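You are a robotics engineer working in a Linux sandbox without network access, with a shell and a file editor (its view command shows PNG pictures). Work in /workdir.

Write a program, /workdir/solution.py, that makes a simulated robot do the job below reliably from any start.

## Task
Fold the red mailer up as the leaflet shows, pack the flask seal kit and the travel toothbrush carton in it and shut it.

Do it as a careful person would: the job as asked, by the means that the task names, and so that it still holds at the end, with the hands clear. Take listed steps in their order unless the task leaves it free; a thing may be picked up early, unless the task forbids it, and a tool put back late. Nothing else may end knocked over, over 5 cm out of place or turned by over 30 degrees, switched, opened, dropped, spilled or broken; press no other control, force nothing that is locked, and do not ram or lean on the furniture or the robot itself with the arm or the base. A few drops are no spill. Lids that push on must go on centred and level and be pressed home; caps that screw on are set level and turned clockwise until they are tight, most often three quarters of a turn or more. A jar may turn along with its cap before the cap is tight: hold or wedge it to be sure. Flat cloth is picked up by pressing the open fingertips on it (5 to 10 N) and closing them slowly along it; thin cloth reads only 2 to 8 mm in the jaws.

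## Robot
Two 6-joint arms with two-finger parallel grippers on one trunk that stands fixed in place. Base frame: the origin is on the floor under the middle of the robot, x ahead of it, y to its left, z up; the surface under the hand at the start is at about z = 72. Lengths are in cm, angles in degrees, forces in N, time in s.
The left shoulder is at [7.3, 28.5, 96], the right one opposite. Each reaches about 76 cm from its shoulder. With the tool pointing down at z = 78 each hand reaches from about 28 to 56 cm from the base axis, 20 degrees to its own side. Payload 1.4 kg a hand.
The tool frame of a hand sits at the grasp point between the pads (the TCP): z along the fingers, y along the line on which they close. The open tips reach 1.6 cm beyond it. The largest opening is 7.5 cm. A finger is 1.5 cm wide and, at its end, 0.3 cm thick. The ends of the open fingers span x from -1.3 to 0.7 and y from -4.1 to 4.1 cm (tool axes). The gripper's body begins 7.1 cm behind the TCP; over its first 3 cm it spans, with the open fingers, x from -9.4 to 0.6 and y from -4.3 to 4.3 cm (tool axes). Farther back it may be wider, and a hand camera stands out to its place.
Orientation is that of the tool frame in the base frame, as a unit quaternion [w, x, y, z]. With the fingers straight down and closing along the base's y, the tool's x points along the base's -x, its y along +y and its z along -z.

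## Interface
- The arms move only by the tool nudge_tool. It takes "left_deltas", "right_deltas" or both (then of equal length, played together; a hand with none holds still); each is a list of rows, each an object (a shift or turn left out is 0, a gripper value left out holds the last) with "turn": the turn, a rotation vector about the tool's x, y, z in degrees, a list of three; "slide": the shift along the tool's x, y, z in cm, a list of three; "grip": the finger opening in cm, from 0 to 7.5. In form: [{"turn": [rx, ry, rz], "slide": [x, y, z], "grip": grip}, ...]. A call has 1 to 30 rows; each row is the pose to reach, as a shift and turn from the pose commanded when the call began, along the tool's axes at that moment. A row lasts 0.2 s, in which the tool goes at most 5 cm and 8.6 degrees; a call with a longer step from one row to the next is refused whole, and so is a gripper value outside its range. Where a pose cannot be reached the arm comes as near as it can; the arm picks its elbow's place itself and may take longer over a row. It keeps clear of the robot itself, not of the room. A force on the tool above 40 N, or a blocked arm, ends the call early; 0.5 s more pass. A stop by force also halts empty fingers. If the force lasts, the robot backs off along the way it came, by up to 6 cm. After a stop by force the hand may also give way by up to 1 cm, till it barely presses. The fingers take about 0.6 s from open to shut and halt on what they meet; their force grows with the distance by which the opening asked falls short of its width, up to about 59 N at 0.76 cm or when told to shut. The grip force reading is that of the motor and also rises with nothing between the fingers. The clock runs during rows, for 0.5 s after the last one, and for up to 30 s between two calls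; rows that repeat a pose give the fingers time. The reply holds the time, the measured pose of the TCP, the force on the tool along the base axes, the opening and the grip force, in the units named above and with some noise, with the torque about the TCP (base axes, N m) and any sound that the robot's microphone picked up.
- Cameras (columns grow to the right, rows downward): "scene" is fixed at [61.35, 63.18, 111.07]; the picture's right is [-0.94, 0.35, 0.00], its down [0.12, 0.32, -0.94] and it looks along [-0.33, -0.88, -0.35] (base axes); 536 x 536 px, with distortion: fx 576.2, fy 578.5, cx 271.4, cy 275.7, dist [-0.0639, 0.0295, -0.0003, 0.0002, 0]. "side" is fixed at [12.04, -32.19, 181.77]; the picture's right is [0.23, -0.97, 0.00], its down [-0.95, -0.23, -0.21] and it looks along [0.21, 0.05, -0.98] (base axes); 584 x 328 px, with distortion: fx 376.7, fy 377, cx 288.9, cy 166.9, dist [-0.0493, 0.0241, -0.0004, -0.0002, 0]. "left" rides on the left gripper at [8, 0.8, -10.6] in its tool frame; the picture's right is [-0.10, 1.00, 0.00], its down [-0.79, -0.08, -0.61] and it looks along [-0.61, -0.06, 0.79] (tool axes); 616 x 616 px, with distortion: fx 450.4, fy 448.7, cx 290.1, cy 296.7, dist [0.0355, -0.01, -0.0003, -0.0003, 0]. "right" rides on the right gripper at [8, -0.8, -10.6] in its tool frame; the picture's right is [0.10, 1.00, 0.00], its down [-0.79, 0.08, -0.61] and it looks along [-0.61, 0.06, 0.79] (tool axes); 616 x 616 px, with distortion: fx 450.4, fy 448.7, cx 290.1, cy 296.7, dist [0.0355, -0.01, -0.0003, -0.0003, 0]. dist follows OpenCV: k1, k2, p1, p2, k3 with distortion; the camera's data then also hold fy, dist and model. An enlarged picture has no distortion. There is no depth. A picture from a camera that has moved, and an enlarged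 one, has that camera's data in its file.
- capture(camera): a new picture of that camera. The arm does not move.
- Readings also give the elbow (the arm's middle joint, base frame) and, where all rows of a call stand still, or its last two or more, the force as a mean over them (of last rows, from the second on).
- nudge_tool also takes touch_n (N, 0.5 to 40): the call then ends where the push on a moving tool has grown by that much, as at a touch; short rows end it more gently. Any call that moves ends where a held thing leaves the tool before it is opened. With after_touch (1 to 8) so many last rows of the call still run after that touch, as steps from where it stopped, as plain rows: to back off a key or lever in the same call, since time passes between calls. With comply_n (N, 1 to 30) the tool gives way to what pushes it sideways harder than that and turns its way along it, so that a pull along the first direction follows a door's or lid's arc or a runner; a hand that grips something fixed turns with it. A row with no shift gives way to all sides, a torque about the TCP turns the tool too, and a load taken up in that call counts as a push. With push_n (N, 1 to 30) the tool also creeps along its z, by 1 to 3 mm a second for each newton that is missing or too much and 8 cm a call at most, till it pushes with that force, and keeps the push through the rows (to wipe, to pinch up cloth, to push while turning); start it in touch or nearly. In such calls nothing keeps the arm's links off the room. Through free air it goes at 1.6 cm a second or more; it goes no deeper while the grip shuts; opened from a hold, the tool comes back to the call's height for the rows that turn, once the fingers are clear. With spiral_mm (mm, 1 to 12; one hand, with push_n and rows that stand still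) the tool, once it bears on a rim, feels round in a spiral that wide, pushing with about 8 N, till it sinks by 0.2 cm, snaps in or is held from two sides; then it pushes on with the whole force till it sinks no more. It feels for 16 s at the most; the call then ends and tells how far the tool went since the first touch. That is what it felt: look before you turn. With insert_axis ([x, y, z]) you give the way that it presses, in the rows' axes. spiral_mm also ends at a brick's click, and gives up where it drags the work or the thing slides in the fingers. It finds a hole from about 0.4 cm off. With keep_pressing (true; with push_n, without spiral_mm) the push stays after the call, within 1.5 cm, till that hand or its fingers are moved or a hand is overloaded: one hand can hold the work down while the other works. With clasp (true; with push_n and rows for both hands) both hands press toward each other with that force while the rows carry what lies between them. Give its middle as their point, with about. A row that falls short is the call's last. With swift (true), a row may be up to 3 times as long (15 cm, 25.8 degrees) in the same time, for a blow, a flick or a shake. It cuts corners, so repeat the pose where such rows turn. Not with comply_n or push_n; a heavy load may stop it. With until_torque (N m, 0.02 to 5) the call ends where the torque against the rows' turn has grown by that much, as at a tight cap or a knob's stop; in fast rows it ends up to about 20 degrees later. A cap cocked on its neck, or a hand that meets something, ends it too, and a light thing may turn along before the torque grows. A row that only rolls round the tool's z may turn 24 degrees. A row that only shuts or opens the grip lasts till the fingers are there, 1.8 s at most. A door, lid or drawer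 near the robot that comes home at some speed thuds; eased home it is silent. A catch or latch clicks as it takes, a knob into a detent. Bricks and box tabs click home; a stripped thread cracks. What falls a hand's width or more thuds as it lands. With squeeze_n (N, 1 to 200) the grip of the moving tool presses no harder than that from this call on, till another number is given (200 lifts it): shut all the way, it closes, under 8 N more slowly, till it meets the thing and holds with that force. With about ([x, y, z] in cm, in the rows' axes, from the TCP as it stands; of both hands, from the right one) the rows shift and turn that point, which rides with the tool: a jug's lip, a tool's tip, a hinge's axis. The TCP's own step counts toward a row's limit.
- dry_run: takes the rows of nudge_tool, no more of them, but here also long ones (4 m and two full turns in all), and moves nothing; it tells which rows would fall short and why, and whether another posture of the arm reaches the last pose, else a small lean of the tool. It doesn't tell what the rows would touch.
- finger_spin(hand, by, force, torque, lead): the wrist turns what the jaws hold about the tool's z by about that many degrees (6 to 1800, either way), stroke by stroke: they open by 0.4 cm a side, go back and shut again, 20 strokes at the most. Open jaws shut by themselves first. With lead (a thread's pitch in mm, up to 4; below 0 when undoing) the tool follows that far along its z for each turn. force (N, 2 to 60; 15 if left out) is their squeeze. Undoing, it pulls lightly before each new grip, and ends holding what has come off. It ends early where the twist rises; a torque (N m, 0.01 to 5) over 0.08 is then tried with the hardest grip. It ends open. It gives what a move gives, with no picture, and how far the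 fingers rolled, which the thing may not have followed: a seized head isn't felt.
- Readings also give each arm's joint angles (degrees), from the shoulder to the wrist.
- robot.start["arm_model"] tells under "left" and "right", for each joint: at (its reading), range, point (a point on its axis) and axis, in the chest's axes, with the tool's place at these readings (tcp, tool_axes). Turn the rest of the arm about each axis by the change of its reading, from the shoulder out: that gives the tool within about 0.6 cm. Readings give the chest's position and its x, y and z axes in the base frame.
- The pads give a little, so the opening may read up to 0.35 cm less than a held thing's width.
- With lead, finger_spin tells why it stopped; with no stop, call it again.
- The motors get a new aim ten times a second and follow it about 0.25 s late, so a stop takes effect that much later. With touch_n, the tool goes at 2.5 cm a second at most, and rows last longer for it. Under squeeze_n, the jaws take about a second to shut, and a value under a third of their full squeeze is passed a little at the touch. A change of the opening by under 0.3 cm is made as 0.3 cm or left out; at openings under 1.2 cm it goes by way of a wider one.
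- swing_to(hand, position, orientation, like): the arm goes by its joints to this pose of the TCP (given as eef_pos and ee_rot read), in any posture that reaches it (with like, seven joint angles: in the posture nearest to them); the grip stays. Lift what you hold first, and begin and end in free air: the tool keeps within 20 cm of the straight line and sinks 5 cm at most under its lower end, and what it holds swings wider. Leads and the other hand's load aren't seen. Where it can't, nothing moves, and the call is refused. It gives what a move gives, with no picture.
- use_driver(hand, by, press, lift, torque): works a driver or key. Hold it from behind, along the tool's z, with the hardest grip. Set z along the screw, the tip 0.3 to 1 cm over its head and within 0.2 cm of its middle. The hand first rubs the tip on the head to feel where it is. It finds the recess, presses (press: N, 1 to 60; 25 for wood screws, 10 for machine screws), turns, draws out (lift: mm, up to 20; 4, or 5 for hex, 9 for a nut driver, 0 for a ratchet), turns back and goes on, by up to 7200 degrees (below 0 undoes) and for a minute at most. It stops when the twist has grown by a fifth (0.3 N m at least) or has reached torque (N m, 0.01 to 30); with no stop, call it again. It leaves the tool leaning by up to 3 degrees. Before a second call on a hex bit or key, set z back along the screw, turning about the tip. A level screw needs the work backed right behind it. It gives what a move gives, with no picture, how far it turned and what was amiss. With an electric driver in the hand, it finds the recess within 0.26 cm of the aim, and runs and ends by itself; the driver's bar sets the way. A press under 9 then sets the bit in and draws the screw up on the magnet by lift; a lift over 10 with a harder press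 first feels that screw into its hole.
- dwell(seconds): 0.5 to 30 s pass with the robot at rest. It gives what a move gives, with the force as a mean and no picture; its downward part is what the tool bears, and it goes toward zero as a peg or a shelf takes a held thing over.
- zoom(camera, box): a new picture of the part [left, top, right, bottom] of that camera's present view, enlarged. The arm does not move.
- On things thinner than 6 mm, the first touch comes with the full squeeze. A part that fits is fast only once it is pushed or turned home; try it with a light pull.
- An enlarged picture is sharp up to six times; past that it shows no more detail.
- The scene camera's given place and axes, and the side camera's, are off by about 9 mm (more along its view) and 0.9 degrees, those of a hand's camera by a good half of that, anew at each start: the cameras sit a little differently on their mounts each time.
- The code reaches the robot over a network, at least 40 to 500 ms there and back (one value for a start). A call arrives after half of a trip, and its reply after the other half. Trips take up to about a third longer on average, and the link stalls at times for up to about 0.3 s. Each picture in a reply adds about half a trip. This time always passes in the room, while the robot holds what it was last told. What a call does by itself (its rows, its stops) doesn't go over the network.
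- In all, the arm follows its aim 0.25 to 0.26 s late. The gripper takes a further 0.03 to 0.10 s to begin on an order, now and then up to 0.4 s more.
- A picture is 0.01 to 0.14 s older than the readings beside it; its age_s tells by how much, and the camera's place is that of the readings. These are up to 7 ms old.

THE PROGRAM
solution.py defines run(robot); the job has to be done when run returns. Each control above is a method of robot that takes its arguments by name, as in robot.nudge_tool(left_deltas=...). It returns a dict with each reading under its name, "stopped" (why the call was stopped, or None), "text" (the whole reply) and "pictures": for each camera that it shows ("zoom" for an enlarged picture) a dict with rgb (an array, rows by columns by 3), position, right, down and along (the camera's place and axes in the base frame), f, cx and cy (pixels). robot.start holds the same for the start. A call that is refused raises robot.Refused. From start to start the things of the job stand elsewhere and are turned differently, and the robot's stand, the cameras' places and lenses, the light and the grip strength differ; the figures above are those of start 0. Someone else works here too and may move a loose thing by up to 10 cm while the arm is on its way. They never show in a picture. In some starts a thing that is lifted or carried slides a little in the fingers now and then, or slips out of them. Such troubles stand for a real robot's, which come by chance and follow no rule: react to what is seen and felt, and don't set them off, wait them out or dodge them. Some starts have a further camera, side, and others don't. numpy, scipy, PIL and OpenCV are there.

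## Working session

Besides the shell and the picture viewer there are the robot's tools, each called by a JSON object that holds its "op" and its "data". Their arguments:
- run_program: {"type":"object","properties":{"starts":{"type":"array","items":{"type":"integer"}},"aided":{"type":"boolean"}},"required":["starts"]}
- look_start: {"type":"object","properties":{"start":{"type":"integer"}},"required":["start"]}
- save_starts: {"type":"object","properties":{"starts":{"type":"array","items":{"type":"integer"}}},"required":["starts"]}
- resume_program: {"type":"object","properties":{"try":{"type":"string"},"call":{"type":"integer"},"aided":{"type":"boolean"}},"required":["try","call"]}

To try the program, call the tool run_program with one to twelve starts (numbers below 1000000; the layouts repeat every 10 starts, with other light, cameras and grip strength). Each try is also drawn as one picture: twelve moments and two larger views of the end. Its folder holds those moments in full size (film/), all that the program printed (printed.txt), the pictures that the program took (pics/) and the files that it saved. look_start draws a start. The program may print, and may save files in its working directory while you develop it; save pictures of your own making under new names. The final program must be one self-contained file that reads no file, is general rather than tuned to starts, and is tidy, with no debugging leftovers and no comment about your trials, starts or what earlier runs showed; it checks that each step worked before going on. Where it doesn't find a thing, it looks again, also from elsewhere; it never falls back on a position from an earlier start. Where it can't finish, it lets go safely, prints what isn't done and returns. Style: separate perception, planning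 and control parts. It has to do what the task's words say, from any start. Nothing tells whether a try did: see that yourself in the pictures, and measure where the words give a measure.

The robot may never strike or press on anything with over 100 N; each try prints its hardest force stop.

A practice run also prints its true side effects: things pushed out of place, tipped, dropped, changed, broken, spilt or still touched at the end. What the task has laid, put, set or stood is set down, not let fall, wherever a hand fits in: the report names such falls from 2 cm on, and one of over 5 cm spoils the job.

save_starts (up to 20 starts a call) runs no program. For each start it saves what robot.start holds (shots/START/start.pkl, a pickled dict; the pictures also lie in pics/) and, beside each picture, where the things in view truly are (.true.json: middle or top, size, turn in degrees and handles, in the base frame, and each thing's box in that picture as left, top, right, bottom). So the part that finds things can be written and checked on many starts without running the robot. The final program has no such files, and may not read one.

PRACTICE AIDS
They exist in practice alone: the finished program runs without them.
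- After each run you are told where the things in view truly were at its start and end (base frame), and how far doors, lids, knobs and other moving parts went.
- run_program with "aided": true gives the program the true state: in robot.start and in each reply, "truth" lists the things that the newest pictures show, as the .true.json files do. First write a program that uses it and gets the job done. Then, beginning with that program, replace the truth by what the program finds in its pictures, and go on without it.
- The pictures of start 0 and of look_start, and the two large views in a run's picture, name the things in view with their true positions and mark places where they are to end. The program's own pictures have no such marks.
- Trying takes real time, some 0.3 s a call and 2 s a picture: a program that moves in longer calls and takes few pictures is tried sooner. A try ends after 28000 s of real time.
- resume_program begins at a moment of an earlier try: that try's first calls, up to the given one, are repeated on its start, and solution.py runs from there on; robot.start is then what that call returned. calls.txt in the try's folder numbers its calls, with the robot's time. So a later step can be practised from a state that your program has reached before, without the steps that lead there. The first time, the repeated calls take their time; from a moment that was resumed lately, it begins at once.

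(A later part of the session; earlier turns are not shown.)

View /tmp/d.png

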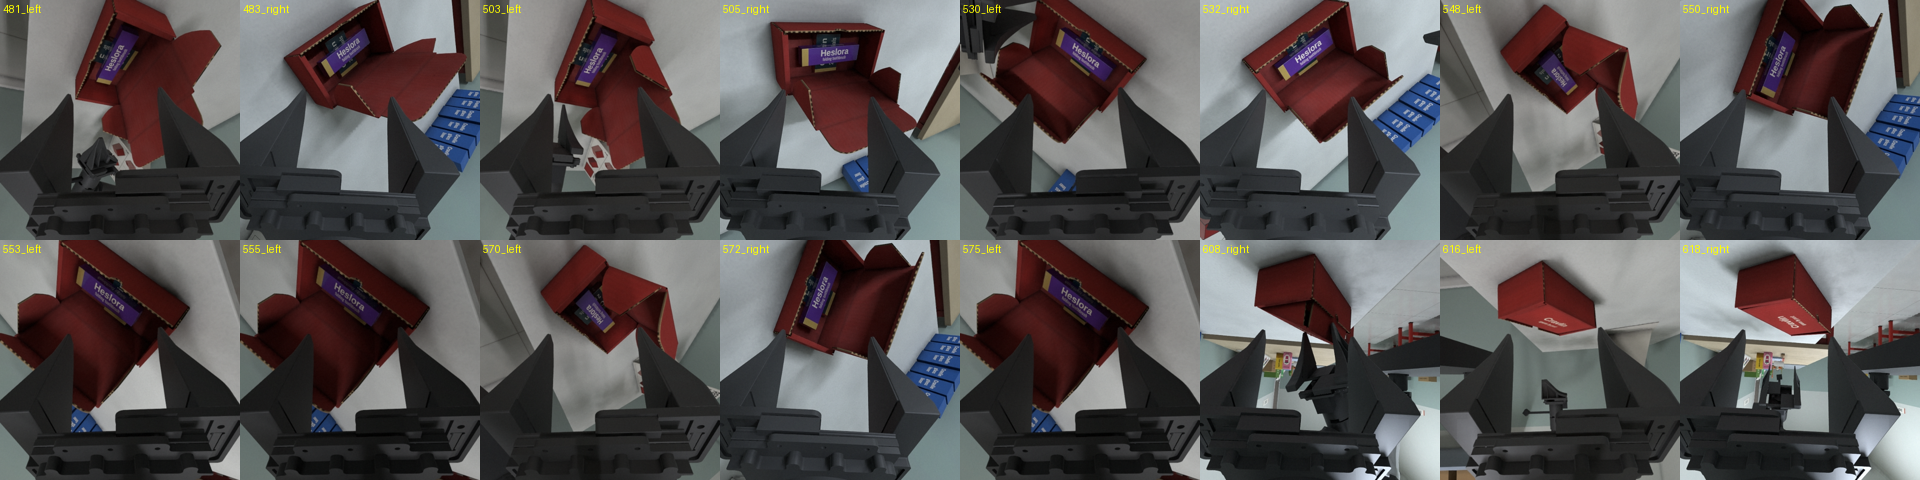

